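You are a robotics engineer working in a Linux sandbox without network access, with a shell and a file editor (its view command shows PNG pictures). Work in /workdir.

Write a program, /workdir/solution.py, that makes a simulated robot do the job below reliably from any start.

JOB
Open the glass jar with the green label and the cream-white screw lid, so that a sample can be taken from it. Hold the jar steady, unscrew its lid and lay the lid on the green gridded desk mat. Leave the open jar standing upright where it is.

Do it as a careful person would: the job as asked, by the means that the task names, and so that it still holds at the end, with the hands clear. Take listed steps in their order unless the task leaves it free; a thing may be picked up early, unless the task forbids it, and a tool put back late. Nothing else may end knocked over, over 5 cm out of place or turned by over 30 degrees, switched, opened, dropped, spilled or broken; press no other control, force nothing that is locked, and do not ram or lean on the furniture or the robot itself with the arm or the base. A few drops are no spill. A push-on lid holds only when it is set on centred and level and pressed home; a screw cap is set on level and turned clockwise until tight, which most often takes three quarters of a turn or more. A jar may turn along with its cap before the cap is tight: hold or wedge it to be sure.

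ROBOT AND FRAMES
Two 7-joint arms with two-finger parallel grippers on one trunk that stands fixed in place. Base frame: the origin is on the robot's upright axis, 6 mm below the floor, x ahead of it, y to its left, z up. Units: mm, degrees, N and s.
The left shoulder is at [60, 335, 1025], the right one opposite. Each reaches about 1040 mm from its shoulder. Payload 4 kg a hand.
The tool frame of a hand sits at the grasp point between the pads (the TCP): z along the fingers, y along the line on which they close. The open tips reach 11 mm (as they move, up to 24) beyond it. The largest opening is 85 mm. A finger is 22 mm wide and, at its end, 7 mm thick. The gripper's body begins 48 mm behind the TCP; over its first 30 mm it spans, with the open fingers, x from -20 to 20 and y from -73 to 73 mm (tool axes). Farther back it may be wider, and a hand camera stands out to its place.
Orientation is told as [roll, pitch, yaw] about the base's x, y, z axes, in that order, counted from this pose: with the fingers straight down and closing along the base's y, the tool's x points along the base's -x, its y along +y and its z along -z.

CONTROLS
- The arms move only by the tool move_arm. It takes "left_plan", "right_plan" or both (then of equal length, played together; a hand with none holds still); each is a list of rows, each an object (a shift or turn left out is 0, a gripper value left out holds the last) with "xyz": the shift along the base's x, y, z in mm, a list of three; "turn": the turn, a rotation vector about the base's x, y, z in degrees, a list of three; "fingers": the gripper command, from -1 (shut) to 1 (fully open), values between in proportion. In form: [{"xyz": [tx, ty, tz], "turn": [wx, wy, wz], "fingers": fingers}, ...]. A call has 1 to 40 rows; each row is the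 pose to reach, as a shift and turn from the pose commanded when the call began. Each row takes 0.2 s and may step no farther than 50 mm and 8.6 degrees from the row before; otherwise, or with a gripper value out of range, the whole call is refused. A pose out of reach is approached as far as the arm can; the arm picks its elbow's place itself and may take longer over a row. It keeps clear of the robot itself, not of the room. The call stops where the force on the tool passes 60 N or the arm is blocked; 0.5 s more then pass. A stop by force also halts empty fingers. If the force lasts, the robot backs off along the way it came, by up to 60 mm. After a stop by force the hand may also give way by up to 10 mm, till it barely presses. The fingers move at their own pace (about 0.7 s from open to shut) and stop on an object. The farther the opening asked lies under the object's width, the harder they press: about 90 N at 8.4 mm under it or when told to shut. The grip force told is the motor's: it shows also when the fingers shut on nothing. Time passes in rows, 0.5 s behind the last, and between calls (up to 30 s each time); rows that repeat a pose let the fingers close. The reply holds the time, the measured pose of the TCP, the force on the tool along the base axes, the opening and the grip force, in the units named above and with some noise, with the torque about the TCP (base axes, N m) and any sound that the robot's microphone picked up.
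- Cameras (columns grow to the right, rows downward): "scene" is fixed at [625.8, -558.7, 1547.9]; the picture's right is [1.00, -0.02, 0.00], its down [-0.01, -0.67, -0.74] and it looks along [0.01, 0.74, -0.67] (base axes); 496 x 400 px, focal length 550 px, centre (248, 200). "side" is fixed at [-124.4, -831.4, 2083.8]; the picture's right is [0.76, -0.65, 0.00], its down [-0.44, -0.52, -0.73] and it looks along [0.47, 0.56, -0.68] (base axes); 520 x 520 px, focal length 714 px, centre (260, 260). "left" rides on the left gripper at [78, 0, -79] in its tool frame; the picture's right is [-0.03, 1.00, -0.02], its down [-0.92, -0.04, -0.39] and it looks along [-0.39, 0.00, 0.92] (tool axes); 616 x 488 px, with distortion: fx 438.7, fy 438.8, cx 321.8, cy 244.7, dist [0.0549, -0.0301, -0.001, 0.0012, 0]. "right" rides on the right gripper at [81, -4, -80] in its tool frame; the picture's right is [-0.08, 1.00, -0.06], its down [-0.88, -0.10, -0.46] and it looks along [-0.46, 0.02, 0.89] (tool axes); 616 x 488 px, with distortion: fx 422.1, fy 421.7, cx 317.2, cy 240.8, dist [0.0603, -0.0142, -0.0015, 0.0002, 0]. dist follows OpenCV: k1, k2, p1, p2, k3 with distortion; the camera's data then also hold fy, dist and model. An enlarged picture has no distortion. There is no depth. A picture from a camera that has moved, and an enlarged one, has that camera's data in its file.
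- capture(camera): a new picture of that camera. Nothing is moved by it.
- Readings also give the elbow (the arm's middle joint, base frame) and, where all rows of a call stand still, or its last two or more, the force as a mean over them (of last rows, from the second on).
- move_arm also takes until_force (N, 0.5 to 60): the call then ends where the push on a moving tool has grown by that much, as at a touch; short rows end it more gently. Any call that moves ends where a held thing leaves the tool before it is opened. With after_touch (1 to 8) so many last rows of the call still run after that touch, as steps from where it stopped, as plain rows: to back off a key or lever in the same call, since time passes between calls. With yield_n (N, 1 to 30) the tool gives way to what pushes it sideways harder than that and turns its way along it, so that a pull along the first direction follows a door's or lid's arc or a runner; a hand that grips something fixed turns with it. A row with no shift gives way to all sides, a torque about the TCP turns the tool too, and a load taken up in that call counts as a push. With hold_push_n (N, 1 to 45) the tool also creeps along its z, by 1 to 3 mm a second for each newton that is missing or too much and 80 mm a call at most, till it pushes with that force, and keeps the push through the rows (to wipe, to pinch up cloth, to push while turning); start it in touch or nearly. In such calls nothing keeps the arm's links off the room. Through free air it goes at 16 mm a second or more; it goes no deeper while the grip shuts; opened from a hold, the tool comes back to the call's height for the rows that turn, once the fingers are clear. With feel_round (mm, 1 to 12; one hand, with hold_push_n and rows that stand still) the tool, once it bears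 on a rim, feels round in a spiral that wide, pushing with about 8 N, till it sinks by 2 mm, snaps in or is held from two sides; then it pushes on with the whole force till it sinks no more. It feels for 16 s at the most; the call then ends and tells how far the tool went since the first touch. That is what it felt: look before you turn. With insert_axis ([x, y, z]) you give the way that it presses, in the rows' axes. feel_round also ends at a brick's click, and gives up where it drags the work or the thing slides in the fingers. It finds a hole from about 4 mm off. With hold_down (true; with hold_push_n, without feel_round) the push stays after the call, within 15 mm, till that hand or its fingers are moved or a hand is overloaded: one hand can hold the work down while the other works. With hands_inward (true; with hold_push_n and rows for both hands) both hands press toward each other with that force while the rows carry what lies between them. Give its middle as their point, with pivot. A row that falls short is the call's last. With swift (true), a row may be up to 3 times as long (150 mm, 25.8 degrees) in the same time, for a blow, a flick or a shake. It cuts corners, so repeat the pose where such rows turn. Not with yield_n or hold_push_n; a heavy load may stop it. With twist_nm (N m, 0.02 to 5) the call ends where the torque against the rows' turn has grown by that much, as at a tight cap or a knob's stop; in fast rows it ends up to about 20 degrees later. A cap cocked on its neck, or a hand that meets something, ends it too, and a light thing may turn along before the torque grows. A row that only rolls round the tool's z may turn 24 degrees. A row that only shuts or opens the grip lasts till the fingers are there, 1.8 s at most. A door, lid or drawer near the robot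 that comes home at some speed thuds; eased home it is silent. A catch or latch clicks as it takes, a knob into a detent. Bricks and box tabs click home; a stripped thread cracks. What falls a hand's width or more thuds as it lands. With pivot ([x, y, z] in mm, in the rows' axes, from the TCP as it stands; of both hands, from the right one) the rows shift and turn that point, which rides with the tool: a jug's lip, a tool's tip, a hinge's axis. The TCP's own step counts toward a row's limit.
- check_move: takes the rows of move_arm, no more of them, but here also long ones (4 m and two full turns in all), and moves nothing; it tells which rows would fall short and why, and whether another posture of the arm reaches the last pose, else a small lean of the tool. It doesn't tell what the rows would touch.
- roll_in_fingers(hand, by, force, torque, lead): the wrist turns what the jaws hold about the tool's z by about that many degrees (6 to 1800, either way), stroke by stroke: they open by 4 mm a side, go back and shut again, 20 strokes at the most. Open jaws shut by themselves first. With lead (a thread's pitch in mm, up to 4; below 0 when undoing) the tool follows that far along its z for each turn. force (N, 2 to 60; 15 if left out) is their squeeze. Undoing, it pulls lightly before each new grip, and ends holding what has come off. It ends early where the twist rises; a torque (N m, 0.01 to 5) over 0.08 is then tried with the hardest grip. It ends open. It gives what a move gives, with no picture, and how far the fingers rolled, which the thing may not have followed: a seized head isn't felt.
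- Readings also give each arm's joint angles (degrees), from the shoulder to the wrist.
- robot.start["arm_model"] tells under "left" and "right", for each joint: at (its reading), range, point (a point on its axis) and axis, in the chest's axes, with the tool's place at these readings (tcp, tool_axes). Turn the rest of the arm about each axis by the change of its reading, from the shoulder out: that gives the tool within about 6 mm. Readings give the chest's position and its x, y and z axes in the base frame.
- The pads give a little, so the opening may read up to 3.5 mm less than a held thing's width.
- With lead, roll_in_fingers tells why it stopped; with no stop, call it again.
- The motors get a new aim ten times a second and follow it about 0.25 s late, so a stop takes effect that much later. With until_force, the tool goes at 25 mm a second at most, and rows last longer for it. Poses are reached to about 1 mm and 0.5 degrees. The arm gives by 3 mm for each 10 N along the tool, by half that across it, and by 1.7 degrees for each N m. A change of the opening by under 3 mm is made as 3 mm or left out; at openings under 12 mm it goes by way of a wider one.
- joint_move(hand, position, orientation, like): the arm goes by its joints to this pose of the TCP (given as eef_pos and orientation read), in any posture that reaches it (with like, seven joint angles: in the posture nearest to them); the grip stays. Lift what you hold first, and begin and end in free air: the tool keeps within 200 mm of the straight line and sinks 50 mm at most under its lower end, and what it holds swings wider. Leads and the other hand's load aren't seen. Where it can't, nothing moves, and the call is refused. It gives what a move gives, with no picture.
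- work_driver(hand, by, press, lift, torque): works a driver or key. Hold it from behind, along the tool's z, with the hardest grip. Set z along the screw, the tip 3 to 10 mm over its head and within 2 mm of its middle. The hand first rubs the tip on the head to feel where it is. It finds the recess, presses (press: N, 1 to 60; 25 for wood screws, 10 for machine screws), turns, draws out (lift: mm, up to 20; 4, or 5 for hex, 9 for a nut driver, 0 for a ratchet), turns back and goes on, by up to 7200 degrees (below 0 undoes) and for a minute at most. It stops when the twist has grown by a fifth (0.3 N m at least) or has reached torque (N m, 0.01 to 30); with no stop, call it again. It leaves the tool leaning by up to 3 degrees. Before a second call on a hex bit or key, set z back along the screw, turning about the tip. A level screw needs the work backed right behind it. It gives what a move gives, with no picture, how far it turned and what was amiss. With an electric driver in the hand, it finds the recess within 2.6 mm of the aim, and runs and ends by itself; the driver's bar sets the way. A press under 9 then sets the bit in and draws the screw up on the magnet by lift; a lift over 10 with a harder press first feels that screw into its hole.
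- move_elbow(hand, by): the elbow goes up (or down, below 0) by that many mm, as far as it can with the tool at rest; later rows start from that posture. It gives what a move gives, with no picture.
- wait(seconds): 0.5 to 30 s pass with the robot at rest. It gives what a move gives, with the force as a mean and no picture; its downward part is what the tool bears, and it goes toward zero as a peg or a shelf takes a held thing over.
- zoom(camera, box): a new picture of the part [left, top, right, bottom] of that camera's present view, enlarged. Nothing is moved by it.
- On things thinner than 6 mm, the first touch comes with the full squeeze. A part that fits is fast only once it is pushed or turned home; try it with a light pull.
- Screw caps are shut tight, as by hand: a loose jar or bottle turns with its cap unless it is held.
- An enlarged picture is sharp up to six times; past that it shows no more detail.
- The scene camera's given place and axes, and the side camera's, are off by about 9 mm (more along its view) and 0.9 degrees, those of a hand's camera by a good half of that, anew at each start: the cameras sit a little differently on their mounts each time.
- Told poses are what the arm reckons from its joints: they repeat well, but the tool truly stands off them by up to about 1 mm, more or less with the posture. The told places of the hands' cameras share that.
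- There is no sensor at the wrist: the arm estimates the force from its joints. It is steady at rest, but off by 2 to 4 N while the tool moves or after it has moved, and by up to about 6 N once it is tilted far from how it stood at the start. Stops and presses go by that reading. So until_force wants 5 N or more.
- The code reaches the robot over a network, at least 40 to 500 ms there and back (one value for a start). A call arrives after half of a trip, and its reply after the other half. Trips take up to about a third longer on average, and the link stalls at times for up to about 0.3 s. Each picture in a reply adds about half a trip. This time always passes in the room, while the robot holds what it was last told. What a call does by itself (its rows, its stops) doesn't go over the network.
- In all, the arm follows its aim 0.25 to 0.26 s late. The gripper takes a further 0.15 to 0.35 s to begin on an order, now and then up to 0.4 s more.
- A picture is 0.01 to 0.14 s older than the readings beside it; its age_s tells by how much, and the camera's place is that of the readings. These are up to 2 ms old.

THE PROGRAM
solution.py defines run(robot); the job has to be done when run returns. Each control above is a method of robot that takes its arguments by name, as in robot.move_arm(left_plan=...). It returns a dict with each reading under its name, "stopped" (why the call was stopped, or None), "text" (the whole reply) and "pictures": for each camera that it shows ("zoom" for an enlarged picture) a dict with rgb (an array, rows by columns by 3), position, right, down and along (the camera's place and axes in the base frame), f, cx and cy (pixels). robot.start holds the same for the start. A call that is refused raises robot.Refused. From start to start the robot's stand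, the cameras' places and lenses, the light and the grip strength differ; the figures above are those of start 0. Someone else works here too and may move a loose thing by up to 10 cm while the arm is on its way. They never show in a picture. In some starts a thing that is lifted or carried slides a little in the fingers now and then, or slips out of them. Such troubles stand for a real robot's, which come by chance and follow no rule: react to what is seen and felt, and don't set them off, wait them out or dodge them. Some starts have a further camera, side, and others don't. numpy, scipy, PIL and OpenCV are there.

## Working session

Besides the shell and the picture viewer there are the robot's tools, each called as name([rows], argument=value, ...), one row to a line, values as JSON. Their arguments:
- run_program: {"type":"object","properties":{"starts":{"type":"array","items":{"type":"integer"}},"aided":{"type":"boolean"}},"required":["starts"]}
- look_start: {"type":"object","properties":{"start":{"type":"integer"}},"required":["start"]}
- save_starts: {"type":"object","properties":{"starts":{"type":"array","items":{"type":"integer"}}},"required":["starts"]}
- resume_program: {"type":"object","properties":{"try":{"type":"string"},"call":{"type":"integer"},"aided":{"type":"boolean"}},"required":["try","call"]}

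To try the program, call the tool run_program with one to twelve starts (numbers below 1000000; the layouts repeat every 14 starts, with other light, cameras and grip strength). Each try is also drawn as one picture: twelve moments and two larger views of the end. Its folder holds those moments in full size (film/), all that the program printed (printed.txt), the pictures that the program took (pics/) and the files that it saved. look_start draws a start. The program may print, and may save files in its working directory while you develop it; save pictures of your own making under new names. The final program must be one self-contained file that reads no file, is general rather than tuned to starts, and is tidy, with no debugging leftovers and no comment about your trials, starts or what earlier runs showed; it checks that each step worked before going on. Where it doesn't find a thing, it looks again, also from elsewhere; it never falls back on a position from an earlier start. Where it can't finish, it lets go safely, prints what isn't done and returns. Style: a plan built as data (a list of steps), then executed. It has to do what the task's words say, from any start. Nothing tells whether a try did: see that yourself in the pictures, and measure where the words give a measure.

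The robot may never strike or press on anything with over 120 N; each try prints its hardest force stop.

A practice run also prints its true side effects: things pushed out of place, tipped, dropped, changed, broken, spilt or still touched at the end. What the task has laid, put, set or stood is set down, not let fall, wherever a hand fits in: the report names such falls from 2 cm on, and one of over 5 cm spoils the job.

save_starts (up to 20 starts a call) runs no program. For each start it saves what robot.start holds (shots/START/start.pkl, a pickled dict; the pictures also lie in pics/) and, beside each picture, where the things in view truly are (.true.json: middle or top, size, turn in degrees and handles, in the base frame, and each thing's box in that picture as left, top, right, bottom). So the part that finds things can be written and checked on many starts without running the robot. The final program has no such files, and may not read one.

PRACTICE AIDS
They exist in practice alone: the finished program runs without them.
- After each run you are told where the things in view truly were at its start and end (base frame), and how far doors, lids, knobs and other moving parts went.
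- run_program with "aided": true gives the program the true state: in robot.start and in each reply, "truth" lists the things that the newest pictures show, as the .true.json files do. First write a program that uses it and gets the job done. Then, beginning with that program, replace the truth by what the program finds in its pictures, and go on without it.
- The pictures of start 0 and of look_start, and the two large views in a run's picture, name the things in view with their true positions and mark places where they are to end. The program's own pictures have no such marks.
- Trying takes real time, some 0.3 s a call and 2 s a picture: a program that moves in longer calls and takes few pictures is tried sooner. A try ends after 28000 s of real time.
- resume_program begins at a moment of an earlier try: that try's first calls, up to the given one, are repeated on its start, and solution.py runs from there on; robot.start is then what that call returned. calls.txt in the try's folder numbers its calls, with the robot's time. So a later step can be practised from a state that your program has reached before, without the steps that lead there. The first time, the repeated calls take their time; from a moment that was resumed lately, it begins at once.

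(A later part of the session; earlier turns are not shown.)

```bash
cd /workdir && cat src/a_head.py src/b_view.py src/c_find.py src/d_desk.py src/z_debug.py; cat st.py; cat lg.sh
```

```text
"""Open the jar with the green label and lay its lid on the green desk mat.

The right hand holds the glass, the left hand unscrews the lid stroke by stroke
and sets it down. Lengths are in mm, angles in degrees, forces in N.
"""
import itertools
from contextlib import suppress
from dataclasses import dataclass, replace
from functools import cached_property
from typing import Callable

import cv2
import numpy as np
from scipy import ndimage
from scipy.optimize import least_squares
from scipy.spatial import cKDTree
from scipy.spatial.transform import Rotation

UP = np.array([0.0, 0.0, 1.0])
FINGERS_DOWN = np.diag([-1.0, 1.0, -1.0])


class Failure(Exception):
    """A step could not be completed."""


def ramp(value, low, high):
    """Rises from 0 at `low` to 1 at `high`."""
    return np.clip((value - low) / (high - low), 0, 1)


def level(heading):
    """Horizontal unit vector(s) for the heading(s)."""
    a = np.radians(heading)
    return np.stack([np.cos(a), np.sin(a), 0 * a], -1)


def bearing(vector):
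    return np.degrees(np.arctan2(vector[..., 1], vector[..., 0]))


def grid(xs, ys, zs):
    return np.stack(np.meshgrid(xs, ys, zs, indexing="ij"), -1).astype(float)


# ---------------------------------------------------------------- pictures

class View:
    """A picture and the geometry of its camera.

    `mount` corrects a hand camera's place on its bracket (shift and turn in
    tool axes); it is shared by all views of that camera.
    """

    def __init__(self, picture, mount=np.zeros(6), tool=np.eye(3)):
        self.rgb, self.mount, self.tool = np.ascontiguousarray(picture["rgb"], np.uint8), mount, tool
        self.told_position = np.array(picture["position"], float)
        self.told_axes = np.array([picture[k] for k in ("right", "down", "along")], float).T
        self.focal = np.array([picture["f"], picture.get("fy", picture["f"])])
        self.centre = np.array([picture["cx"], picture["cy"]]) - 0.5
        self.distortion = np.array(picture.get("dist", np.zeros(5)), float)

    def pose(self):
        turn = Rotation.from_rotvec(self.tool @ self.mount[3:], degrees=True).as_matrix()
        return self.told_position + self.tool @ self.mount[:3], turn @ self.told_axes

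    def project(self, points):
        """Pixels of points in the base frame."""
        position, axes = self.pose()
        local = (points - position) @ axes
        depth = np.maximum(local[..., 2], 1)
        x, y = np.clip(local[..., 0] / depth, -1.2, 1.2), np.clip(local[..., 1] / depth, -1.2, 1.2)
        k1, k2, p1, p2, k3 = self.distortion
        r2 = x * x + y * y
        gain = 1 + r2 * (k1 + r2 * (k2 + r2 * k3)) + 2 * (p1 * y + p2 * x)
        return np.stack([x * gain + p2 * r2, y * gain + p1 * r2], -1) * self.focal + self.centre

    def sample(self, image, points):
        """Values of a one-channel image at points in the base frame, 0 outside the picture."""
        return lookup(image, self.project(points))

    @cached_property
    def colour(self):
        """Red, green and blue planes, scaled so that the picture's whites are 1."""
        rgb = self.rgb.astype(np.float32) + 1
        palest = rgb[rgb.min(-1) >= np.percentile(rgb.min(-1), 97)]
        white = np.median(palest, 0)
        tint = np.clip(white / white.mean(), 0.88, 1.12)
        return np.moveaxis(rgb / tint / max(white.mean(), 140), -1, 0)

    @cached_property
    def pale(self):
        return self.colour.min(0)

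    @cached_property
    def white(self):
        return ramp(self.pale, 0.45, 0.7) * ramp(self.pale / self.colour.max(0), 0.68, 0.82)

    @cached_property
    def label_green(self):
        r, g, b = self.colour
        return ramp((g - np.maximum(r, b)) / (g + 0.05), 0.2, 0.33)

    @cached_property
    def mat_green(self):
        r, g, b = self.colour
        return ramp((g - r) / (g + 0.1), 0.15, 0.3) * ramp((b - r) / (abs(g - r) + 0.02), 0.25, 0.45) * (g > b)

    @cached_property
    def wood(self):
        r, g, b = self.colour
        return ramp((r - g) / (r + 0.15), 0.08, 0.16) * ramp((r - b) / (r + 0.15), 0.14, 0.24)

    @cached_property
    def mat_lines(self):
        fine, coarse = (ndimage.gaussian_filter(self.colour.mean(0), blur) for blur in (0.8, 2.5))
        return (fine - coarse) * (ndimage.gaussian_filter(self.mat_green, 3) > 0.7)

    @cached_property
    def features(self):
        """Rays (camera axes) and descriptors of distinctive spots."""
        sift = cv2.SIFT_create(1500, contrastThreshold=0.02, enable_precise_upscale=True)
        spots, described = sift.detectAndCompute(cv2.cvtColor(self.rgb, cv2.COLOR_RGB2GRAY), None)
        if len(spots) < 2:
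            return np.empty((0, 3)), None
        flat = (np.array([s.pt for s in spots]) - self.centre) / self.focal
        flat = cv2.undistortPoints(flat[:, None], np.eye(3), self.distortion)[:, 0]
        return np.c_[flat, np.ones(len(flat))], np.sqrt(described / described.sum(1, keepdims=True))


def lookup(image, pixels):
    return ndimage.map_coordinates(image, [pixels[..., 1], pixels[..., 0]], order=1, output=np.float32)


def ray_miss(a, b, rays_a, rays_b):
    """By how many pixels matched rays of two views fail to meet."""
    (from_a, axes_a), (from_b, axes_b) = a.pose(), b.pose()
    line_a = np.cross(from_b - from_a, rays_b @ axes_b.T) @ axes_a
    line_b = np.cross(from_b - from_a, rays_a @ axes_a.T) @ axes_b
    return a.focal[0] * (rays_a * line_a).sum(1) / np.linalg.norm(np.c_[line_a[:, :2], line_b[:, :2]], axis=1)


def calibrate(views, mounts):
    """Adjusts `mounts` in place so that the views agree on the spots they share."""
    pairs = []
    for a, b in itertools.combinations(views, 2):
        (rays_a, described_a), (rays_b, described_b) = a.features, b.features
        if not len(rays_a) or not len(rays_b) or np.linalg.norm(a.told_position - b.told_position) < 30:
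            continue
        matches = [m for m, second in cv2.BFMatcher().knnMatch(described_a, described_b, k=2)
                   if m.distance < 0.8 * second.distance]
        rays_a, rays_b = rays_a[[m.queryIdx for m in matches]], rays_b[[m.trainIdx for m in matches]]
        moved = np.linalg.norm(rays_a - rays_b, axis=1) > 0.01  # the fingers ride with the camera
        good = moved & (abs(ray_miss(a, b, rays_a, rays_b)) < 20)
        if good.sum() >= 8:
            pairs.append((a, b, rays_a[good], rays_b[good]))
    spread = np.tile([4, 4, 4, 0.4, 0.4, 0.4], len(mounts))

    def residuals(guess, tolerance):
        mounts.flat = guess
        misses = [ray_miss(*pair) / tolerance for pair in pairs]
        return np.concatenate([guess / spread] + [np.sign(m) * np.sqrt(np.log1p(m * m) * min(1, 40 / len(m)))
                                                  for m in misses])

    for tolerance in (6, 3, 1.5, 0.7):
        mounts.flat = least_squares(residuals, mounts.flatten(), x_scale=spread, args=(tolerance,)).x


# ---------------------------------------------------------------- finding the jar and its lid

USUAL_LID_RADIUS, USUAL_LID_HEIGHT, USUAL_JAR_HEIGHT = 35.0, 17.0, 130.0  # first guesses, measured later


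@dataclass
class Cylinder:
    """An upright cylinder, placed by the middle of its top."""
    x: float
    y: float
    z: float
    radius: float
    height: float

    @property
    def top(self):
        return np.array([self.x, self.y, self.z])

    def rim(self, headings, down, inset):
        """Points `inset` inside the wall, the share `down` of the way from top to foot."""
        return self.top + (self.radius - inset) * level(headings) - np.multiply.outer(down * self.height, UP)


def jar_likeness(view, tops, radius):
    """How much each place looks like the middle of a white lid over a green label."""
    inside = [view.sample(view.white, tops + 0.65 * radius * way) for way in level(np.arange(0, 360, 60))]
    around = [view.sample(view.white, tops + 1.6 * radius * way) for way in level(np.arange(0, 360, 45))]
    facing = bearing(view.told_position - tops)
    label = [view.sample(view.label_green, tops + 1.15 * radius * level(facing + side) - depth * radius * UP)
             for side in (-50, -25, 0, 25, 50) for depth in (1.9, 2.3, 2.7)]
    lid = (view.sample(view.white, tops) > 0.5) * np.mean(inside, 0) ** 3 * (1 - np.mean(around, 0))
    return lid * ramp(np.mean(label, 0), 0, 0.45)


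def lid_likeness(view, tops, radius):
    """How much each place looks like the middle of a loose lid, either way up: a disc paler than what is round it."""
    facing, steps = bearing(view.told_position - tops), []
    for side in range(-170, 180, 20):
        way, wall = level(facing + side), USUAL_LID_HEIGHT * (abs(side) < 90)
        inside, outside = tops + 0.8 * radius * way, tops + 1.2 * radius * way - wall * UP
        steps.append(ramp(view.sample(view.pale, inside) - view.sample(view.pale, outside), 0.04, 0.25))
    return np.mean(steps, 0) ** 6


def search(views, places, likeness, radius, slack):
    """Places on a grid that the views favour, best first, with their votes (at most 1 a view).

    Each view may be off by `slack` cells.
    """
    votes = 0
    for view in views:
        score = np.zeros(places.shape[:-1])
        bright = view.sample(view.pale, places) > 0.35
        score[bright] = likeness(view, places[bright], radius)
        votes = votes + 0.75 * np.sqrt(ndimage.maximum_filter(score, 2 * slack + 1)) + 0.25 * score
    while True:
        best = places[np.unravel_index(votes.argmax(), votes.shape)]
        yield best, votes.max()
        votes[np.linalg.norm(places - best, axis=-1) < 1.3 * radius] = 0


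def lid_outline(lid, eye):
    """A lid's silhouette with its rounded edges, as counter-clockwise runs of rim points."""
    facing, half = facing_arc(lid, eye)
    runs = [(facing + np.arange(half, 360 - half, 6), 0.06, 0.6), (facing + np.arange(-half, half, 6), 0.96, 0.2)]
    return [run for run in runs if len(run[0]) > 2]


def body_outline(body, eye):
    """The flanks and the rounded foot of a jar, as counter-clockwise runs of rim points."""
    facing, half = facing_arc(body, eye)
    flank = np.linspace(0.4, 0.85, 16)
    return [(facing - half, flank, -0.6), (facing + half, flank[::-1], -0.6),
            (facing + np.linspace(-50, 50, 16), 0.97, 1.2)]


def facing_arc(cylinder, eye):
    """Middle and half width of the side of a cylinder that is seen from `eye`."""
    toward = eye - cylinder.top
    return bearing(toward), np.degrees(np.arccos(cylinder.radius / max(np.hypot(*toward[:2]), cylinder.radius)))


def edge_profiles(view, shape, outline, free, offsets):
    """Edge strength across each outline point, and how the point moves with each free parameter."""
    eye, axes = view.pose()

    def trace(cylinder):
        return [view.project(cylinder.rim(*run)) for run in outline(shape, eye)]

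    pixels = np.vstack(trace(shape))
    outward = np.vstack([np.gradient(run, axis=0) for run in trace(shape)])[:, ::-1] * [-1, 1]
    outward /= np.linalg.norm(outward, axis=1, keepdims=True) + 1e-9
    scale = view.focal[0] / max((shape.top - eye) @ axes[:, 2], 50)
    across = pixels[:, None] + outward[:, None] * offsets[:, None] * scale
    shown = ((across > 0) & (across < np.array(view.rgb.shape[1::-1]) - 1)).all((1, 2))
    blur = 0.8 / scale / (offsets[1] - offsets[0])
    brightness = lookup(view.pale if outline is lid_outline else view.colour.mean(0), across)
    fall = -2.5 * blur * ndimage.gaussian_filter1d(brightness, blur, order=1, mode="nearest")
    local_peak = ndimage.maximum_filter1d(fall, int(8 * blur) | 1)
    strength = np.maximum(fall / (np.maximum(local_peak, 0) + 0.03), 0) ** 2
    nudged = [np.vstack(trace(replace(shape, **{name: getattr(shape, name) + 1}))) for name in free]
    motion = np.stack([((n - pixels) * outward).sum(1) / scale for n in nudged], 1)
    return strength[shown], motion[shown]


def fit_outline(views, shape, outline, **free):
    """Fits the named parameters, each within the given leeway, to light-on-dark edges.

    Returns the fitted shape and the share of its outline that lies on an edge.
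    """
    random = np.random.default_rng(0)
    leeway, step, support = np.array(list(free.values()), float), 0.2, 0.0
    for narrowing in (1, 0.6, 0.35, 0.2, 0.1, 0.05):
        span = 1.5 * leeway.max() * narrowing + 3
        offsets = np.arange(-span, span, step)
        strength, motion = map(np.vstack, zip(*[edge_profiles(v, shape, outline, free, offsets) for v in views]))
        if len(strength) < 15:
            continue
        eased = ndimage.maximum_filter1d(strength, int(0.2 * leeway.max() * narrowing / step) | 1)
        changes = random.uniform(-1, 1, (6000, len(free))) * leeway * narrowing
        changes[0] = 0
        columns = np.clip((changes @ motion.T + span) / step + 0.5, 0, len(offsets) - 1).astype(int)
        rows = np.arange(len(strength))
        best = eased[rows, columns].sum(1).argmax()
        shape = replace(shape, **{name: getattr(shape, name) + change for name, change in zip(free, changes[best])})
        support = np.mean(ndimage.maximum_filter1d(strength, 11)[rows, columns[best]] > 0.35)
    return shape, support


def measure_lid(views, near):
    """Place and size of the lid whose top is roughly at `near`, and the support for them."""
    fits = []
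    for rise in 0, 15, 30:
        rough = Cylinder(*near + rise * UP, USUAL_LID_RADIUS, USUAL_LID_HEIGHT)
        lid, _ = fit_outline(views, rough, lid_outline, x=20, y=20, z=22, radius=4)
        fits.append(fit_outline(views, lid, lid_outline, x=5, y=5, z=7, radius=3, height=3))
    return max(fits, key=lambda fit: fit[1])


# ---------------------------------------------------------------- the desk

class Desk:
    """A plan view of the desk round the jar: where the mat lies bare and where things stand."""
    CELL, HALF = 1.5, 330

    def __init__(self, views, jar):
        near = np.arange(-200, 200, 2)
        self.z = max(jar.z - jar.height + np.arange(-30, 8, 1.5),
                     key=lambda z: self.grid_agreement(views, grid(jar.x + near, jar.y + near, [z])))
        self.corner = jar.top[:2] - self.HALF
        span = np.arange(0, 2 * self.HALF, self.CELL)
        self.places = grid(self.corner[0] + span, self.corner[1] + span, [self.z])[:, :, 0]

        green = np.array([view.sample(view.mat_green, self.places) > 0.5 for view in views])
        sure = ndimage.binary_opening(ndimage.binary_closing(green.sum(0) >= 2), iterations=2)
        if sure.sum() * self.CELL ** 2 < 3000:
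            raise Failure("the green mat was not found")
        self.mat = ndimage.binary_closing(ndimage.binary_dilation(sure, iterations=25, mask=green.any(0)))

        # Heading of the mat's long side, from left to right.
        slope = np.gradient(ndimage.gaussian_filter(sure.astype(float), 3))
        side = np.degrees(np.angle(((slope[0] + 1j * slope[1]) ** 4).sum())) / 4
        side = max(side, side + 90, key=lambda heading: np.std(self.places[sure] @ level(heading)))
        self.rightward = (side + 160) % 180 - 160

        along = self.places @ level(self.rightward + np.array([0, 90])).T
        low, high = np.percentile(along[sure], [0.5, 99.5], axis=0)
        self.far_edge = high[1]
        covered = ((along > low + 4) & (along < high - 4)).all(-1) & ~self.mat
        wood = np.mean([view.sample(view.wood, self.places) for view in views], 0)
        self.clutter = np.where(covered, 1, (1 - wood) * ~ndimage.binary_dilation(self.mat, iterations=3))
        self.room = self.CELL * (ndimage.distance_transform_edt(~ndimage.binary_opening(self.clutter > 0.6)) - 0.5)

    @staticmethod
    def grid_agreement(views, places):
        lines = [view.sample(view.mat_lines, places) for view in views]
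        return sum((a * b).sum() for a, b in itertools.combinations(lines, 2))

    def at(self, plan, points):
        return lookup(plan, (points[..., 1::-1] - self.corner[::-1]) / self.CELL)

    def share_on_mat(self, radius):
        """For each place, the share of a disc there that lies on bare mat."""
        offsets = np.arange(-(radius // self.CELL), radius // self.CELL + 1) * self.CELL
        disc = np.hypot(*np.meshgrid(offsets, offsets)) <= radius
        return cv2.filter2D(self.mat.astype(np.float32), -1, disc / disc.sum())

    def crowding(self, hand):
        """A cost for hand points that hang low over things of unknown height, or reach behind the mat."""
        lowness = ramp(hand[:, 2] - self.z, 75, 35) ** 2
        behind = ramp(hand @ level(self.rightward + 90) - self.far_edge, 0, 15)
        return (lowness * (self.at(self.clutter, hand) + 0.1 * (1 - self.at(self.mat, hand))) + behind).sum()


# ======== development only
import pickle, traceback
np.set_printoptions(suppress=True, precision=1, linewidth=250)
_LOG=[];_T={};_JOB=[];_N=[0]
def _log(*a): _LOG.append(' '.join(str(x) for x in a))
def _tr(n):
    t=_T.get(n)
    return None if t is None else (np.r_[t['centre'][:2],t['foot_top_z'][1]],t['size'],t['yaw'],t['tilt'])
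class _Spy:
    def __init__(s,r): s.r=r;s.start=r.start;s.Refused=r.Refused
    def __getattr__(s,n):
        def f(**k):
            r=getattr(s.r,n)(**k);_N[0]+=1
            if r.get('pictures'):
                for t in r.get('truth') or []: _T[t['name']]=t
            if n=='move_arm':
                a='left' if 'left_plan' in k else 'right';o='left' if a=='right' else 'right';rows=k[a+'_plan'];g=lambda q:np.array(r[a+'_'+q])
                ex={q:v for q,v in r.items() if not q.startswith(('left_','right_','chest','left joints','right joints')) and q not in('text','truth','pictures','t','stops so far') and v}
                _log(f"#{_N[0]} {r['t']:.1f} {a[0]} n{len(rows)}",'grip %.0f'%((rows[-1]['fingers']+1)*42.5) if 'fingers' in rows[-1] else np.array(rows[-1]['xyz']),'p',g('eef_pos'),'F',g('ft_force'),'Tz',g('wrist_torque')[2],'w',f"{g('width')}/{g('grip_force'):.0f}",'q',g('joint angles').round().astype(int),'e',g('elbow').round().astype(int),'|oF',np.array(r[o+'_ft_force']),'ow',r[o+'_width'],'oz',r[o+'_eef_pos'][2],ex or '')
            if n=='move_elbow': a=k['hand'];_log(f'#{_N[0]} ELBOW',a,r[a+'_eef_pos'],'q',np.round(r[a+'_joint angles']).astype(int),'e',np.round(r[a+'_elbow']),r['stopped'] or '')
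            return r
        return f
_fit=fit_outline
def fit_outline(views,shape,outline,**free):
    s,q=_fit(views,shape,outline,**free);t=_tr('lid' if outline is lid_outline else 'mayonnaise jar')
    _log(f'  FIT#{_N[0]}',outline.__name__,list(free),s.top,np.array([2*s.radius,s.height]),'moved',s.top-shape.top,'q %.2f'%q,*(('err',s.top-t[0],*t[1:]) if t else ()));return s,q
_search=search
def search(*a,**k):
    for p,v in _search(*a,**k): _log('  SEARCH',p,'%.2f'%v);yield p,v
_init=Job.__init__
def _i(s,r): _JOB.append(s);_init(s,r)
Job.__init__=_i
def _wrap(name):
    f=getattr(Job,name)
    def g(s,*a,**k):
        r=f(s,*a,**k)
        if name=='free_headings':
            if r:_log('  HEAD',a,round(r[0]),round(r[-1]))
        elif name=='choose_spot': _log('  SPOT',r[0],'heading %.0f'%bearing(r[1][1][:,2]),'desk %.1f'%s.desk.rightward,'share',s.desk.at(s.desk.share_on_mat(s.lid.radius),r[0][None])*100,_tr('gridded desk mat'))
        else: _log('  '+name,r)
        return r
    setattr(Job,name,g)
for _n in('free_headings','choose_spot','lid_gives','touch_down','pull_lid'): _wrap(_n)
_fi=Failure.__init__
def _f(s,*a): _log('  FAILURE',*a);Exception.__init__(s,*a)
Failure.__init__=_f
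_run=run
def run(robot):
    try: _run(_Spy(robot))
    except Exception: print(traceback.format_exc()[-900:])
    j=_JOB[0];_log('mounts',j.mounts.ravel().round(2).tolist())
    open('log.txt','w').write('\n'.join(_LOG)+'\n')
    pickle.dump(dict(mounts=j.mounts,truth=_T,views=[dict(rgb=v.rgb,position=v.told_position,right=v.told_axes[:,0],down=v.told_axes[:,1],along=v.told_axes[:,2],f=v.focal[0],fy=v.focal[1],cx=v.centre[0]+.5,cy=v.centre[1]+.5,dist=v.distortion,tool=v.tool,arm=int(np.shares_memory(v.mount,j.mounts[1]))) for v in j.views]),open('d.pkl','wb'))
import sys,re,glob,numpy as np
def vec(s): return np.array([float(x) for x in s.replace(',',' ').split()])
for d in sorted(glob.glob('runs/'+sys.argv[1]+'*')):
    L=open(d+'/log.txt').read().splitlines();rows=[]
    for l in L:
        m=re.match(r'#(\d+) ([\d.]+) (\w) n(\d+) (.*) p \[(.*?)\] F \[(.*?)\] Tz (\S+) w (\S+) q \[(.*?)\] e \[(.*?)\] \|oF \[(.*?)\] ow (\S+)',l)
        if m: rows.append(dict(n=int(m[1]),a=m[3],c=m[5],p=vec(m[6]),F=vec(m[7]),Tz=float(m[8]),w=float(m[9].split('/')[0]),q=vec(m[10]),e=vec(m[11]),ow=float(m[13])))
    l=[r for r in rows if r['a']=='l'];held=[r for r in l if r['ow']<85.05];g=[r for r in held if r['c']=='grip 0']
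    tn=[r for r in held if g and g[0]['n']<=r['n']<g[-1]['n']-6]
    T='\n'.join(L)
    head=re.search(r'HEAD \(15, 12\) (\S+) (\S+)',T);lift=re.findall(r'HEAD \((\d+), 28\)',T)
    print(d[5:],'L%d'%(int(d.split('start')[1])%14),'head',head and head.groups(),'str',T.count('lid_gives'),'ey',held and max(r['e'][1] for r in held),'q3',held and min(r['q'][2] for r in held),'q6',tn and max(r['q'][5] for r in tn),
      'ow',held and (held[0]['ow'],held[-1]['ow']),'F %.0f'%max(np.linalg.norm(r['F']) for r in rows),'dip',lift[-1:] ,'share',re.findall(r'share \[(.*?)\]',T),'gap',[round(float(x),1) for x in re.findall(r'touch_down (\S+)',T)],re.findall(r'FAILURE (.*)',T),'LEFT' if 'left the tool' in T else '','BLOCK' if 'blocked' in T else '')
# lines of a run's log between call numbers a and b
awk -v a=$2 -v b=$3 '/^#/{n=substr($1,2)+0} n>=a && n<=b' runs/$1/log.txt | grep -v "^mounts" | tr -s ' ' | sed -E 's/ q \[[^|]*\|oF/ oF/; s/\(array.*//; s/_outline \[[^]]*\]//; s/stopped in row/row/; s/; the comm.*//' | cut -c1-200
```

```bash
cd /workdir && ls runs | tail -30; python st.py 030; sed -n 140,165p runs/029_start22409/calls.txt; cat runs/029_start22409/printed.txt
```

```text
025_start11712
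025_start12835
025_start3012
025_start3013
025_start4070
025_start4071
025_start5199
025_start6286
025_start7321
025_start8455
025_start9512
026_start5199
027_start205
027_start5199
027_start7321
028_start5199
029_start21005
029_start22409
029_start23812
029_start25202
029_start26600
029_start28004
029_start29407
029_start30813
029_start32201
029_start33603
029_start35006
029_start36408
030_start22409
030_start29407
030_start22409 L9 head ('-58', '-15') str 8 ey 340.0 q3 -14.0 q6 -43.0 ow (78.7, 78.7) F 10 dip ['60'] share ['77.6'] gap [1.2] []  
030_start29407 L7 head ('-45', '-19') str 11 ey 436.0 q3 -41.0 q6 -31.0 ow (81.5, 81.5) F 11 dip ['52'] share ['100.'] gap [-0.4] []  
140 206.9 s move_arm
141 208.5 s move_arm
142 209.9 s move_arm
143 211.4 s move_arm
144 212.8 s move_arm
145 214.2 s move_arm
146 215.5 s move_arm
147 215.8 s capture
148 216.2 s capture
149 219.6 s move_arm
150 220.7 s move_arm
151 222.6 s move_arm
152 225.9 s move_arm
153 227.3 s move_arm
154 228.7 s move_arm
155 230.0 s move_arm
156 233.4 s move_arm
157 234.7 s move_arm
158 236.2 s move_arm
159 237.5 s move_arm
160 238.7 s move_arm
161 239.9 s move_arm
162 240.2 s capture
163 240.6 s capture
164 242.6 s move_arm
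165 243.9 s move_arm
Could not lay the lid on the mat: the left hand could not get to its place.
Could not lay the lid on the mat: the left hand could not get to its place.
Could not lay the lid on the mat: the left hand could not get to its place.
Could not lay the lid on the mat: the left hand could not get to its place.
Could not lay the lid on the mat: the lid lies out of reach.
Could not lay the lid on the mat: the lid lies out of reach.
Could not lay the lid on the mat: the lid lies out of reach.
Not done: lay the lid on the mat; see that the jar stands in its place.
```

```bash
cd /workdir && cat > solution.py <<'E'
def run(robot):
    s=robot.start
    print(s['text'][:1800]); print('STOP',s['stopped'])
E
```

```text
(no output)
```

resume_program(try="029_start22409", call=153, aided=true)

```text
start 22409: the program ran to its end; ended at 227 s after 0 calls; force stops 0; side effects: mayonnaise jar is still touched; picture: runs/031_start22409/film.png
truly, at the start (base frame, mm): mayonnaise jar middle [808.0, 19.0, 836.0], turned -84.0 degrees; colour pencil middle [780.0, -344.0, 770.0], turned 178.0 degrees; lid middle [808.0, 19.0, 891.0], turned -84.0 degrees; computer mouse middle [841.0, -115.0, 794.0], turned -14.0 degrees; desk thermometer middle [722.0, 230.0, 783.0], turned -84.0 degrees; gridded desk mat middle [840.0, -124.0, 766.0], turned -84.0 degrees; colour pencil middle [821.0, -382.0, 770.0], turned 162.0 degrees
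truly, at the end (base frame, mm): mayonnaise jar middle [808.0, 19.0, 836.0], turned -84.0 degrees; lid middle [804.0, 15.0, 895.0], turned -142.0 degrees; drawing tablet middle [841.0, -70.0, 772.0], turned -83.0 degrees; computer mouse middle [841.0, -115.0, 794.0], turned -14.0 degrees; gridded desk mat middle [840.0, -124.0, 766.0], turned -84.0 degrees; keyboard space key middle [945.0, 108.0, 900.0], slid to -0.0 (shut 0.0, open 2.0); keyboard n key middle [970.0, 98.0, 900.0], slid to -0.0 (shut 0.0, open 2.0); keyboard b key middle [968.0, 116.0, 900.0], slid to -0.0 (shut 0.0, open 2.0); keyboard middle [991.0, 25.0, 891.0], turned -84.0 degrees; keyboard l key middle [993.0, 50.0, 900.0], slid to -0.0 (shut 0.0, open 2.0); keyboard m key middle [995.0, 32.0, 900.0], slid to -0.0 (shut 0.0, open 2.0); keyboard k key middle [991.0, 69.0, 900.0], slid to -0.0 (shut 0.0, open 2.0); keyboard j key middle [989.0, 87.0, 900.0], slid to -0.0 (shut 0.0, open 2.0); keyboard v key middle [965.0, 135.0, 900.0], slid to -0.0 (shut 0.0, open 2.0); keyboard h key middle [987.0, 106.0, 900.0], slid to -0.0 (shut 0.0, open 2.0); keyboard c key middle [963.0, 153.0, 900.0], slid to -0.0 (shut 0.0, open 2.0)
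truly, parts that move: desk lamp head turns from -70 (shut) to 15 (open) degrees: -0 at the start, -0 to -0 on the way, -0 at the end; keyboard space key slides from 0 (shut) to 2 (open) mm: -0 at the start, -0 to -0 on the way, -0 at the end; keyboard n key slides from 0 (shut) to 2 (open) mm: -0 at the start, -0 to -0 on the way, -0 at the end; keyboard v key slides from 0 (shut) to 2 (open) mm: -0 at the start, -0 to -0 on the way, -0 at the end; keyboard j key slides from 0 (shut) to 2 (open) mm: -0 at the start, -0 to -0 on the way, -0 at the end; keyboard k key slides from 0 (shut) to 2 (open) mm: -0 at the start, -0 to -0 on the way, -0 at the end; keyboard l key slides from 0 (shut) to 2 (open) mm: -0 at the start, -0 to -0 on the way, -0 at the end; keyboard g key slides from 0 (shut) to 2 (open) mm: -0 at the start, -0 to -0 on the way, -0 at the end
t: 227.3
left_eef_pos: [805.3, 21.5, 933.7]
left_orientation: [0.1, 29.9, 145.0]
left_ft_force: [1.0, 1.5, -1.1]
left_mean force: [1.04, 1.5, -1.26]
left_wrist_torque: [-0.24, 0.23, 0.0]
left_width: 78.4
left_grip_force: 0.1
left_joint angles: [33.6, 59.4, 44.0, 46.2, 125.4, -59.8, -142.8]
left_elbow: [367.0, 133.9, 1234.8]
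right_eef_pos: [803.7, 11.7, 849.9]
right_orientation: [0.9, 78.2, -114.8]
right_ft_force: [-3.3, -1.6, -1.7]
right_mean force: [-3.56, -1.36, -1.37]
right_wrist_torque: [0.22, 0.01, -0.42]
right_width: 78.7
right_grip_force: 38.6
right_joint angles: [0.9, 74.3, -12.0, 63.7, -98.0, 52.9, 140.5]
right_elbow: [465.0, -329.0, 1140.1]
left joints allow a turn about the tool's z of: [330.0, -30.0]
chest position: [0.0, -0.1, 1024.7]
chest axes: [[1.0, 0.0, 0.0], [0.0, 1.0, 0.0], [0.0, 0.0, 1.0]]
STOP None
```

```bash
cd /workdir && awk '{printf "%s:%s:%s ", $1,$2,substr($4,1,6)}' runs/029_start22409/calls.txt | sed 's/move_a/m/g; s/captur/CAP/g; s/move_e/ELB/g'; echo; sh lg.sh 030_start22409 128 175 | cut -c1-170
```

```text
1:0.2:CAP 2:0.6:CAP 3:0.9:CAP 4:1.3:CAP 5:3.4:m 6:5.2:m 7:5.5:CAP 8:5.9:CAP 9:6.3:CAP 10:10.6:m 11:10.9:CAP 12:13.3:m 13:13.6:CAP 14:16.1:m 15:16.3:CAP 16:19.1:m 17:19.4:CAP 18:21.9:m 19:22.2:CAP 20:24.7:m 21:25.0:CAP 22:27.1:m 23:27.3:CAP 24:28.8:m 25:30.2:ELB 26:31.4:m 27:33.6:ELB 28:34.7:m 29:35.8:ELB 30:36.9:m 31:38.9:ELB 32:40.2:m 33:41.3:ELB 34:42.7:m 35:45.0:ELB 36:46.3:m 37:48.1:ELB 38:48.3:CAP 39:48.7:CAP 40:56.9:m 41:58.3:ELB 42:59.6:m 43:60.8:ELB 44:62.2:m 45:63.5:ELB 46:63.7:CAP 47:64.1:CAP 48:65.9:m 49:67.0:ELB 50:67.2:CAP 51:67.6:CAP 52:70.4:m 53:72.8:m 54:74.2:m 55:75.4:m 56:76.6:m 57:77.9:m 58:79.2:m 59:80.4:m 60:81.7:m 61:83.1:m 62:84.2:m 63:84.5:CAP 64:84.9:CAP 65:86.6:m 66:89.2:m 67:91.1:m 68:93.5:m 69:94.8:m 70:96.2:m 71:98.0:m 72:99.3:m 73:100.7:m 74:102.1:m 75:103.5:m 76:105.5:m 77:107.9:m 78:109.3:m 79:110.7:m 80:112.5:m 81:113.8:m 82:115.3:m 83:116.8:m 84:118.1:m 85:119.0:m 86:121.1:m 87:123.5:m 88:124.9:m 89:126.3:m 90:128.2:m 91:129.6:m 92:131.0:m 93:132.4:m 94:133.8:m 95:134.7:m 96:136.9:m 97:139.2:m 98:140.6:m 99:142.0:m 100:143.8:m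 101:145.4:m 102:146.7:m 103:148.2:m 104:149.6:m 105:150.6:m 106:152.5:m 107:154.8:m 108:156.2:m 109:157.6:m 110:159.7:m 111:161.2:m 112:162.6:m 113:164.1:m 114:165.4:m 115:166.3:m 116:168.4:m 117:170.8:m 118:172.2:m 119:173.6:m 120:175.8:m 121:177.2:m 122:178.9:m 123:180.4:m 124:181.5:ELB 125:182.8:m 126:184.0:ELB 127:186.1:m 128:188.6:m 129:189.9:m 130:191.2:m 131:193.2:m 132:194.6:m 133:195.9:m 134:197.3:m 135:198.7:ELB 136:200.1:m 137:201.2:m 138:203.1:m 139:205.5:m 140:206.9:m 141:208.5:m 142:209.9:m 143:211.4:m 144:212.8:m 145:214.2:m 146:215.5:m 147:215.8:CAP 148:216.2:CAP 149:219.6:m 150:220.7:m 151:222.6:m 152:225.9:m 153:227.3:m 154:228.7:m 155:230.0:m 156:233.4:m 157:234.7:m 158:236.2:m 159:237.5:m 160:238.7:m 161:239.9:m 162:240.2:CAP 163:240.6:CAP 164:242.6:m 165:243.9:m 166:245.0:ELB 167:246.2:m 168:247.2:ELB 169:247.5:CAP 170:247.9:CAP 171:249.7:m 172:251.2:ELB 173:251.6:CAP 174:252.0:CAP 175:254.8:m 176:255.8:m 177:258.2:m 178:259.5:m 179:261.1:m 180:262.8:m 181:264.2:m 182:265.4:ELB 183:266.7:m 184:268.0:ELB 185:269.4:m 186:270.8:ELB 187:272.5:m 188:273.5:ELB 189:274.8:m 190:275.9:ELB 191:277.0:m 192:278.1:ELB 193:278.4:CAP 194:278.8:CAP 195:280.0:m 196:282.5:m 197:282.9:CAP 198:283.3:CAP 199:286.5:m 200:292.2:m 201:295.6:m 202:298.2:m 203:299.6:m 204:300.8:m 205:302.1:m 206:303.5:m 207:305.7:ELB 208:306.9:m 209:308.5:ELB 210:309.7:m 211:310.7:m 212:316.4:m 213:317.8:m 214:319.6:m 215:321.5:m 216:321.8:CAP 217:322.1:CAP 218:325.3:m 219:327.4:m 220:333.2:m 221:336.5:m 222:339.1:m 223:340.6:m 224:341.8:m 225:343.3:m 226:344.7:m 227:345.8:ELB 228:347.0:m 229:348.0:ELB 230:349.0:m 231:354.8:m 232:356.4:m 233:357.7:m 234:358.7:m 235:360.1:ELB 236:360.4:CAP 237:360.8:CAP 238:364.0:m 239:365.0:m 240:368.1:m 241:371.5:m 242:374.1:m 243:375.5:m 244:376.8:m 245:378.2:m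 246:379.6:m 247:380.9:m 248:381.9:ELB 249:382.9:m 250:388.7:m 251:390.0:m 252:391.3:m 253:392.9:m 254:394.2:m 255:398.0:m 256:399.4:m 257:400.4:ELB 258:402.3:m 259:403.7:ELB 260:405.7:m 261:407.1:m 262:408.4:m 263:409.5:m 264:410.7:m 265:411.0:CAP 266:411.4:CAP 267:413.2:m 268:414.5:m 269:415.7:m 270:415.9:CAP 271:416.4:CAP 272:418.2:m 273:418.5:CAP 274:418.9:CAP 275:421.8:m 276:422.7:m 277:425.1:m 278:426.5:m 279:427.8:m 280:429.8:m 281:431.2:m 282:433.0:ELB 283:434.2:m 284:435.6:ELB 285:436.9:m 286:438.1:ELB 287:439.6:m 288:440.8:ELB 289:441.9:m 290:443.0:ELB 291:444.2:m 292:449.4:ELB 293:449.7:CAP 294:450.0:CAP 295:451.2:m 296:453.8:m 297:454.1:CAP 298:454.5:CAP 299:458.3:m 300:460.3:m 301:466.1:m 302:470.1:m 303:474.7:m 304:477.0:m 305:478.2:m 306:479.4:m 307:480.8:m 308:482.1:ELB 309:483.5:m 310:484.8:ELB 311:486.1:m 312:487.2:ELB 313:488.2:m 314:494.0:m 315:495.6:m 316:496.9:m 317:498.6:m 318:499.9:m 319:503.4:m 320:504.6:m 321:506.1:ELB 322:507.6:m 323:509.1:ELB 324:511.1:m 325:512.3:m 326:513.6:m 327:514.9:m 328:516.1:m 329:516.3:CAP 330:516.7:CAP 331:518.8:m 332:520.7:m 333:521.9:m 334:522.2:CAP 335:522.6:CAP 336:525.3:m 337:525.5:CAP 338:526.0:CAP 339:528.8:m 340:529.8:m 341:532.2:m 342:533.6:m 343:535.1:m 344:536.9:m 345:539.1:ELB 346:540.5:m 347:542.5:ELB 348:543.7:m 349:544.9:ELB 350:546.3:m 351:547.5:ELB 352:549.4:m 353:550.5:ELB 354:552.4:m 355:556.8:ELB 356:557.0:CAP 357:557.6:CAP 358:558.8:m 359:561.5:m 360:561.8:CAP 361:562.2:CAP 362:566.1:m 363:567.1:m 364:569.0:m 365:572.3:m 366:574.9:m 367:577.1:m 368:578.5:m 369:579.8:m 370:581.0:m 371:582.3:m 372:583.7:m 373:589.5:m 374:590.9:m 375:592.1:m 376:593.2:m 377:593.5:CAP 378:593.8:CAP 379:597.2:m 380:598.1:m 381:600.2:m 382:606.5:m 383:610.3:m 384:613.7:m 385:614.8:m 386:616.2:m 387:617.5:m 388:618.9:m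 389:620.1:m 390:621.5:ELB 391:622.8:m 392:623.8:m 393:629.5:m 394:630.8:m 395:632.2:m 396:633.1:m 397:633.4:CAP 398:634.0:CAP 399:637.5:m 400:638.5:m 401:640.6:m 402:643.9:m 403:646.5:m 404:647.9:m 405:649.1:m 406:650.3:m 407:651.8:m 408:653.1:m 409:654.2:m 410:660.0:m 411:661.4:m 412:663.6:m 413:665.1:m 414:666.5:m 415:669.9:m 416:671.2:m 417:672.4:m 418:673.9:m 419:675.4:m 420:676.6:m 421:677.8:m 422:679.0:m 423:680.9:m 424:681.1:CAP 425:681.5:CAP 426:684.1:m 427:685.4:m 428:686.6:m 429:686.8:CAP 430:687.2:CAP 431:689.8:m 432:690.0:CAP 433:690.5:CAP 434:693.4:m 435:694.3:m 436:696.7:m 437:698.7:m 438:700.0:m 439:701.9:m 440:703.2:m 441:705.0:ELB 442:706.3:m 443:707.7:ELB 444:709.0:m 445:710.1:ELB 446:711.6:m 447:712.6:ELB 448:713.9:m 449:715.0:ELB 450:716.2:m 451:717.4:ELB 452:717.7:CAP 453:718.0:CAP 454:719.3:m 455:722.1:m 456:722.3:CAP 457:722.8:CAP 458:726.3:m 459:727.3:m 460:728.6:m 461:732.0:m 462:734.5:m 463:737.0:m 464:738.4:m 465:739.9:m 466:741.5:m 467:743.7:ELB 468:745.1:m 469:746.4:ELB 470:747.6:m 471:748.6:ELB 472:749.6:m 473:755.4:m 474:756.8:m 475:758.5:m 476:760.3:m 477:761.7:m 478:765.9:m 479:767.2:m 480:768.3:ELB 481:769.5:m 482:770.6:ELB 483:772.4:m 484:773.9:m 485:775.8:m 486:777.0:m 487:778.1:m 488:779.3:m 489:779.6:CAP 490:780.0:CAP 491:781.6:m 492:782.6:m 493:782.9:CAP 494:783.3:CAP 495:784.9:m 496:785.9:m 497:786.1:CAP 498:786.6:CAP 
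#128 187.1 l n3 [ 0. 0. -6.] p [804. 20.5 901.9] F [ 0.1 0.4 -5.9] Tz -0.1 w 67.3/39 oF [-1.1 0.1 1.5] ow 78.7 oz 851.0 
 lid_gives False
#129 188.6 l n1 grip 78 p [804.1 20.6 902.4] F [-0.2 2.9 0.9] Tz -0.29 w 78.1/0 oF [-1.9 -0.2 0.2] ow 78.7 oz 850.9 
#130 190.1 l n3 [0.3 0.4 0. ] p [804.5 21.5 901.6] F [ 0.6 2.4 -1.5] Tz -0.16 w 78.1/0 oF [-2.4 -0.9 0. ] ow 78.7 oz 850.9 
#131 191.6 l n3 [0.3 0.4 0. ] p [804.5 21.2 901.7] F [ 2. 1.8 -1.1] Tz -0.21 w 78.1/0 oF [-2.2 -0.8 -0.3] ow 78.7 oz 850.9 
#132 192.9 l n3 [0.3 0.4 0. ] p [804.6 21.5 901.7] F [ 1.2 1.7 -1.2] Tz -0.12 w 78.1/0 oF [-2.5 -0.9 0. ] ow 78.7 oz 850.9 
#133 ELBOW left [804.7, 21.7, 901.7] q [ 6 60 -9 87 45 -44 -18] e [ 421. 299. 1238.] 
#134 195.4 l n3 [0.3 0.4 0. ] p [804.6 22.5 901.1] F [ 1. 1.5 -1.3] Tz -0.11 w 78.1/0 oF [-2.5 -0.9 -0.1] ow 78.7 oz 850.9 
#135 ELBOW left [804.8, 22.5, 901.4] q [ 1 62 -11 79 67 -45 -32] e [ 432. 329. 1221.] 
#136 197.6 l n1 [-0.4 -0.4 0.6] p [804.9 22.5 902.5] F [ 1.2 0.9 -2.1] Tz -0.11 w 78.1/0 oF [-2.3 -0.7 -0.3] ow 78.7 oz 850.9 
#137 199.6 l n1 grip 0 p [804.6 22.5 902.7] F [ 2.8 2.1 -2. ] Tz -0.1 w 66.3/39 oF [-3.2 -1.6 0.1] ow 78.7 oz 850.9 
#138 202.8 l n8 [-1.1 -1.6 0.5] p [803.6 20.5 902.9] F [-0.3 3.4 -0.5] Tz -0.46 w 66.3/39 oF [-2.5 -2.6 -0.6] ow 78.7 oz 851.0 
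#139 204.9 l n3 [0. 0. 6.] p [803.4 20.6 908.5] F [0.4 2.3 0.1] Tz -0.3 w 66.3/38 oF [-2.4 -2.4 -1.2] ow 78.7 oz 851.0 
 pull_lid 5.600000000000023
#140 206.2 l n3 [ 0. 0. -6.] p [803.3 20.5 902.8] F [1.6 2.1 0.7] Tz -0.26 w 66.3/39 oF [-3.2 -2.5 0.5] ow 78.7 oz 850.9 
 lid_gives True
#141 207.6 l n1 grip 78 p [803.4 20.6 902.9] F [1.1 2.4 1.1] Tz -0.26 w 78.4/0 oF [-2.6 -1.8 0.2] ow 78.7 oz 850.9 
#142 209.1 l n3 [0.3 0.4 0. ] p [803.7 20.5 903. ] F [ 0.1 2.7 -0.1] Tz -0.26 w 78.4/0 oF [-2.3 -2. 0.8] ow 78.7 oz 850.9 
#143 210.4 l n3 [0.3 0.4 0. ] p [804. 21.5 902.3] F [1.1 1.1 0.1] Tz -0.06 w 78.4/0 oF [-2.7 -2.2 -0.7] ow 78.7 oz 851.0 
#144 211.9 l n3 [0.3 0.4 0. ] p [804.1 21.4 902.1] F [ 1.5 2.4 -1. ] Tz -0.35 w 78.4/0 oF [-3.6 -2.2 -0.8] ow 78.7 oz 850.9 
#145 ELBOW left [804.0, 21.5, 902.2] q [ 4 60 -12 87 44 -42 -16] e [ 422. 308. 1238.] 
#146 214.4 l n3 [0.3 0.4 0. ] p [804.2 21.8 902.1] F [ 0.6 1.5 -1.3] Tz -0.16 w 78.4/0 oF [-3.5 -2.6 -0.7] ow 78.7 oz 851.0 
#147 ELBOW left [804.4, 21.9, 902.5] q [ 5 62 -4 79 65 -49 -34] e [ 429. 303. 1225.] 
 FIT#149 lid [806.9 20.6 902.5] [66.6 16.7] moved [ 0.7 0.9 -1.4] q 0.81 err [-0.1 0.6 0.5] [67.0, 67.0, 16.0] -140.0 0
 HEAD (60, 28) -58 -33
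#150 219.9 l n10 [0.1 0.2 6.7] p [805.2 22.1 909.1] F [ 2.2 0.7 -0.8] Tz 0.05 w 78.4/0 oF [-3.2 -2. -0.1] ow 78.7 oz 851.0 
#151 220.9 l n1 [-0.7 0.2 0.2] p [804.3 22.4 909.2] F [1.2 0.2 0. ] Tz 0.12 w 78.4/0 oF [-3.6 -2.1 0.2] ow 78.7 oz 851.0 
#152 222.5 l n1 grip 63 p [804.1 21.9 909.7] F [-0.6 -0.4 -1.6] Tz 0.08 w 66.3/18 oF [-0.3 -2.1 -0.5] ow 78.7 oz 851.0 
#153 225.9 l n13 [ 0. 0. 24.] p [804.2 22.3 934.2] F [ 1.1 1.3 -1.1] Tz 0.04 w 66.3/17 oF [-1.4 -1.2 0.4] ow 78.7 oz 851.0 
 pull_lid 24.5
 SPOT [792.7 127.2 769. ] heading -49 desk -84.8 share [77.6] 
#154 227.7 l n4 [-6.9 53.6 0. ] p [797.6 75.7 933.7] F [ 1.7 1. -0.9] Tz 0.0 w 66.3/17 oF [-2.2 -1.9 -0.5] ow 78.7 oz 851.0 
#155 229.3 l n4 [-6.9 53.6 0. ] p [790.2 129. 933.8] F [ 0.4 -0.8 -0.7] Tz 0.11 w 66.3/17 oF [-2.7 -2.1 -0.6] ow 78.7 oz 851.0 
#156 234.5 l n4 [ 0. 0. -110.9] p [790.4 129.4 822.7] F [ 0.9 0.6 -1.3] Tz 0.03 w 66.3/17 oF [-4.6 -2.4 -1.4] ow 78.7 oz 851.0 
#157 236.1 r n1 grip 85 p [803. 11.8 850.9] F [-4.6 -1.7 -2.5] Tz -0.38 w 85.2/0 oF [ 0.9 0.5 -1.4] ow 66.3 oz 822.7 
#158 239.5 r n13 [ -56.7 -117.5 109.6] p [ 746.5 -106.2 961.1] F [-2.7 -1.3 0.7] Tz -0.38 w 85.2/0 oF [ 0.8 0.6 -1.3] ow 66.3 oz 822.7 
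 FIT#160 lid [791.9 127.1 815.3] [66.6 16.7] moved [-0.8 -0.1 -0.3] q 0.74 err [-0.1 -0.9 -0.7] [67.0, 67.0, 16.0] -151.0 3
#161 242.1 l n4 [ 0.3 -0.4 -15.7] p [790.7 129. 806.6] F [ 1.6 2.4 -1. ] Tz -0.11 w 66.3/17 oF [-2.6 -1. 0.7] ow 85.2 oz 960.7 
#162 246.8 l n27 [ 0. 0. -26.] p [791.3 129.3 793.9] F [ 1.2 0.9 -0.2] Tz 0.04 w 66.3/17 oF [-2.8 -1.3 0.8] ow 85.2 oz 960.7 {'stopped': "row 19 (left hand): the force on
 touch_down 1.1639747379088021
#163 248.2 l n1 grip 78 p [790.9 129. 793.4] F [ 1.2 0.6 -1.5] Tz 0.03 w 77.5/0 oF [-2.7 -1.4 0.8] ow 85.2 oz 960.7 
#164 251.8 l n14 [ 0. 0. 156.5] p [790.5 129.4 950.4] F [ 0.7 0.3 -0.6] Tz 0.0 w 77.5/0 oF [-2.7 -1.4 0.8] ow 85.2 oz 960.7 
#165 253.1 l n2 [-37.8 -18.1 23.3] p [752.8 111. 973.4] F [1.4 1.5 0.5] Tz -0.02 w 77.2/0 oF [-3.1 -1.8 1.8] ow 85.2 oz 960.5 
#166 254.4 l n2 [-37.8 -18.1 23.3] p [714.4 93.2 996.9] F [ 1.3 1.9 -1.3] Tz -0.11 w 77.5/0 oF [-3. -1.1 2.6] ow 85.2 oz 960.5 
#167 255.6 l n2 [-37.8 -18.1 23.3] p [ 677.5 75.3 1020.4] F [ 1.3 1.7 -1.3] Tz 0.04 w 77.2/0 oF [-3. -2. 2.8] ow 85.2 oz 960.5 
#168 256.8 r n2 [-11.1 4.2 14.4] p [ 735.4 -101.6 975.1] F [-3.2 0.7 0.6] Tz -0.35 w 85.2/0 oF [ 0.6 2.7 -0.5] ow 77.5 oz 1020.1 
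#169 257.9 r n2 [-11.1 4.2 14.4] p [724.4 -98.4 988.6] F [-0.9 -3.4 1. ] Tz 0.01 w 85.2/0 oF [ 0.9 1.8 -0.3] ow 77.2 oz 1020.1 
#170 259.1 r n2 [-11.1 4.2 14.4] p [ 713.2 -93.6 1004.1] F [-2.5 -1.7 0.9] Tz -0.22 w 85.2/0 oF [ 1. 2.1 -2.1] ow 77.2 oz 1020.0 
 SEARCH [788.9 122.6 794.7] 2.00
 FIT#172 lid [795.3 131.2 785.1] [66.6 16.7] moved [ 6.3 8.6 -9.5] q 0.94 err [-0.7 0.2 2.1] [67.0, 67.0, 16.0] -149.0 0
 SEARCH [845.9 -87.4 785.7] 1.00
 FIT#172 lid [845. -94.7 798.5] [66.6 16.7] moved [-0.9 -7.3 12.8] q 0.39 err [ 49. -225.7 15.5] [67.0, 67.0, 16.0] -149.0 0
 SEARCH [770.9 32.6 910.4] 0.71
 FIT#172 lid [772.8 27.8 911.1] [66.6 16.7] moved [ 1.9 -4.8 0.7] q 0.47 err [ -23.2 -103.2 128.1] [67.0, 67.0, 16.0] -149.0 0
 SEARCH [833.9 188.6 910.4] 0.69
 FIT#172 lid [828.1 187.5 912.7] [66.6 16.7] moved [-5.8 -1.1 2.3] q 0.33 err [ 32.1 56.5 129.7] [67.0, 67.0, 16.0] -149.0 0
 SEARCH [791.9 -60.4 910.4] 0.68
 FIT#172 lid [787.8 -51.8 919.7] [66.6 16.7] moved [-4.1 8.5 9.3] q 0.29 err [ -8.2 -182.8 136.7] [67.0, 67.0, 16.0] -149.0 0
 SEARCH [ 836.9 -135.4 794.7] 0.56
 FIT#172 lid [ 838.8 -136.7 797.2] [66.6 16.7] moved [ 1.8 -1.3 2.6] q 0.53 err [ 42.8 -267.7 14.2] [67.0, 67.0, 16.0] -149.0 0
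#173 261.2 l n1 [0. 0. 0.] p [ 677.4 75.1 1020.1] F [ 1.1 2. -2.2] Tz 0.01 w 77.2/0 oF [-1.6 -2.4 0.8] ow 85.2 oz 1004.0 
#174 262.2 r n1 [0. 0. 0.] p [ 713.1 -93.3 1004. ] F [-1.6 -2.3 0.8] Tz -0.1 w 85.2/0 oF [ 1.1 2.1 -2.1] ow 77.2 oz 1020.1 
 FIT#176 body [806. 20.3 900.4] [ 79.3 123.9] moved [-0.9 -0.3 0. ] q 1.00 err [-1. 0.3 4.4] [79.0, 79.0, 119.0] -83.0 0
```

```bash
cd /workdir && cat > solution.py <<'E'
def run(robot):
    s=robot.start
    print({k:v for k,v in s.items() if k not in('text','truth','pictures','arm_model') and not k.startswith('chest') and 'mean' not in k})
    print([(t['name'],t['centre'],t['foot_top_z'],t['yaw'],t['tilt']) for t in s.get('truth') or [] if t['name'] in('lid','mayonnaise jar')])
E
```

```text
(no output)
```

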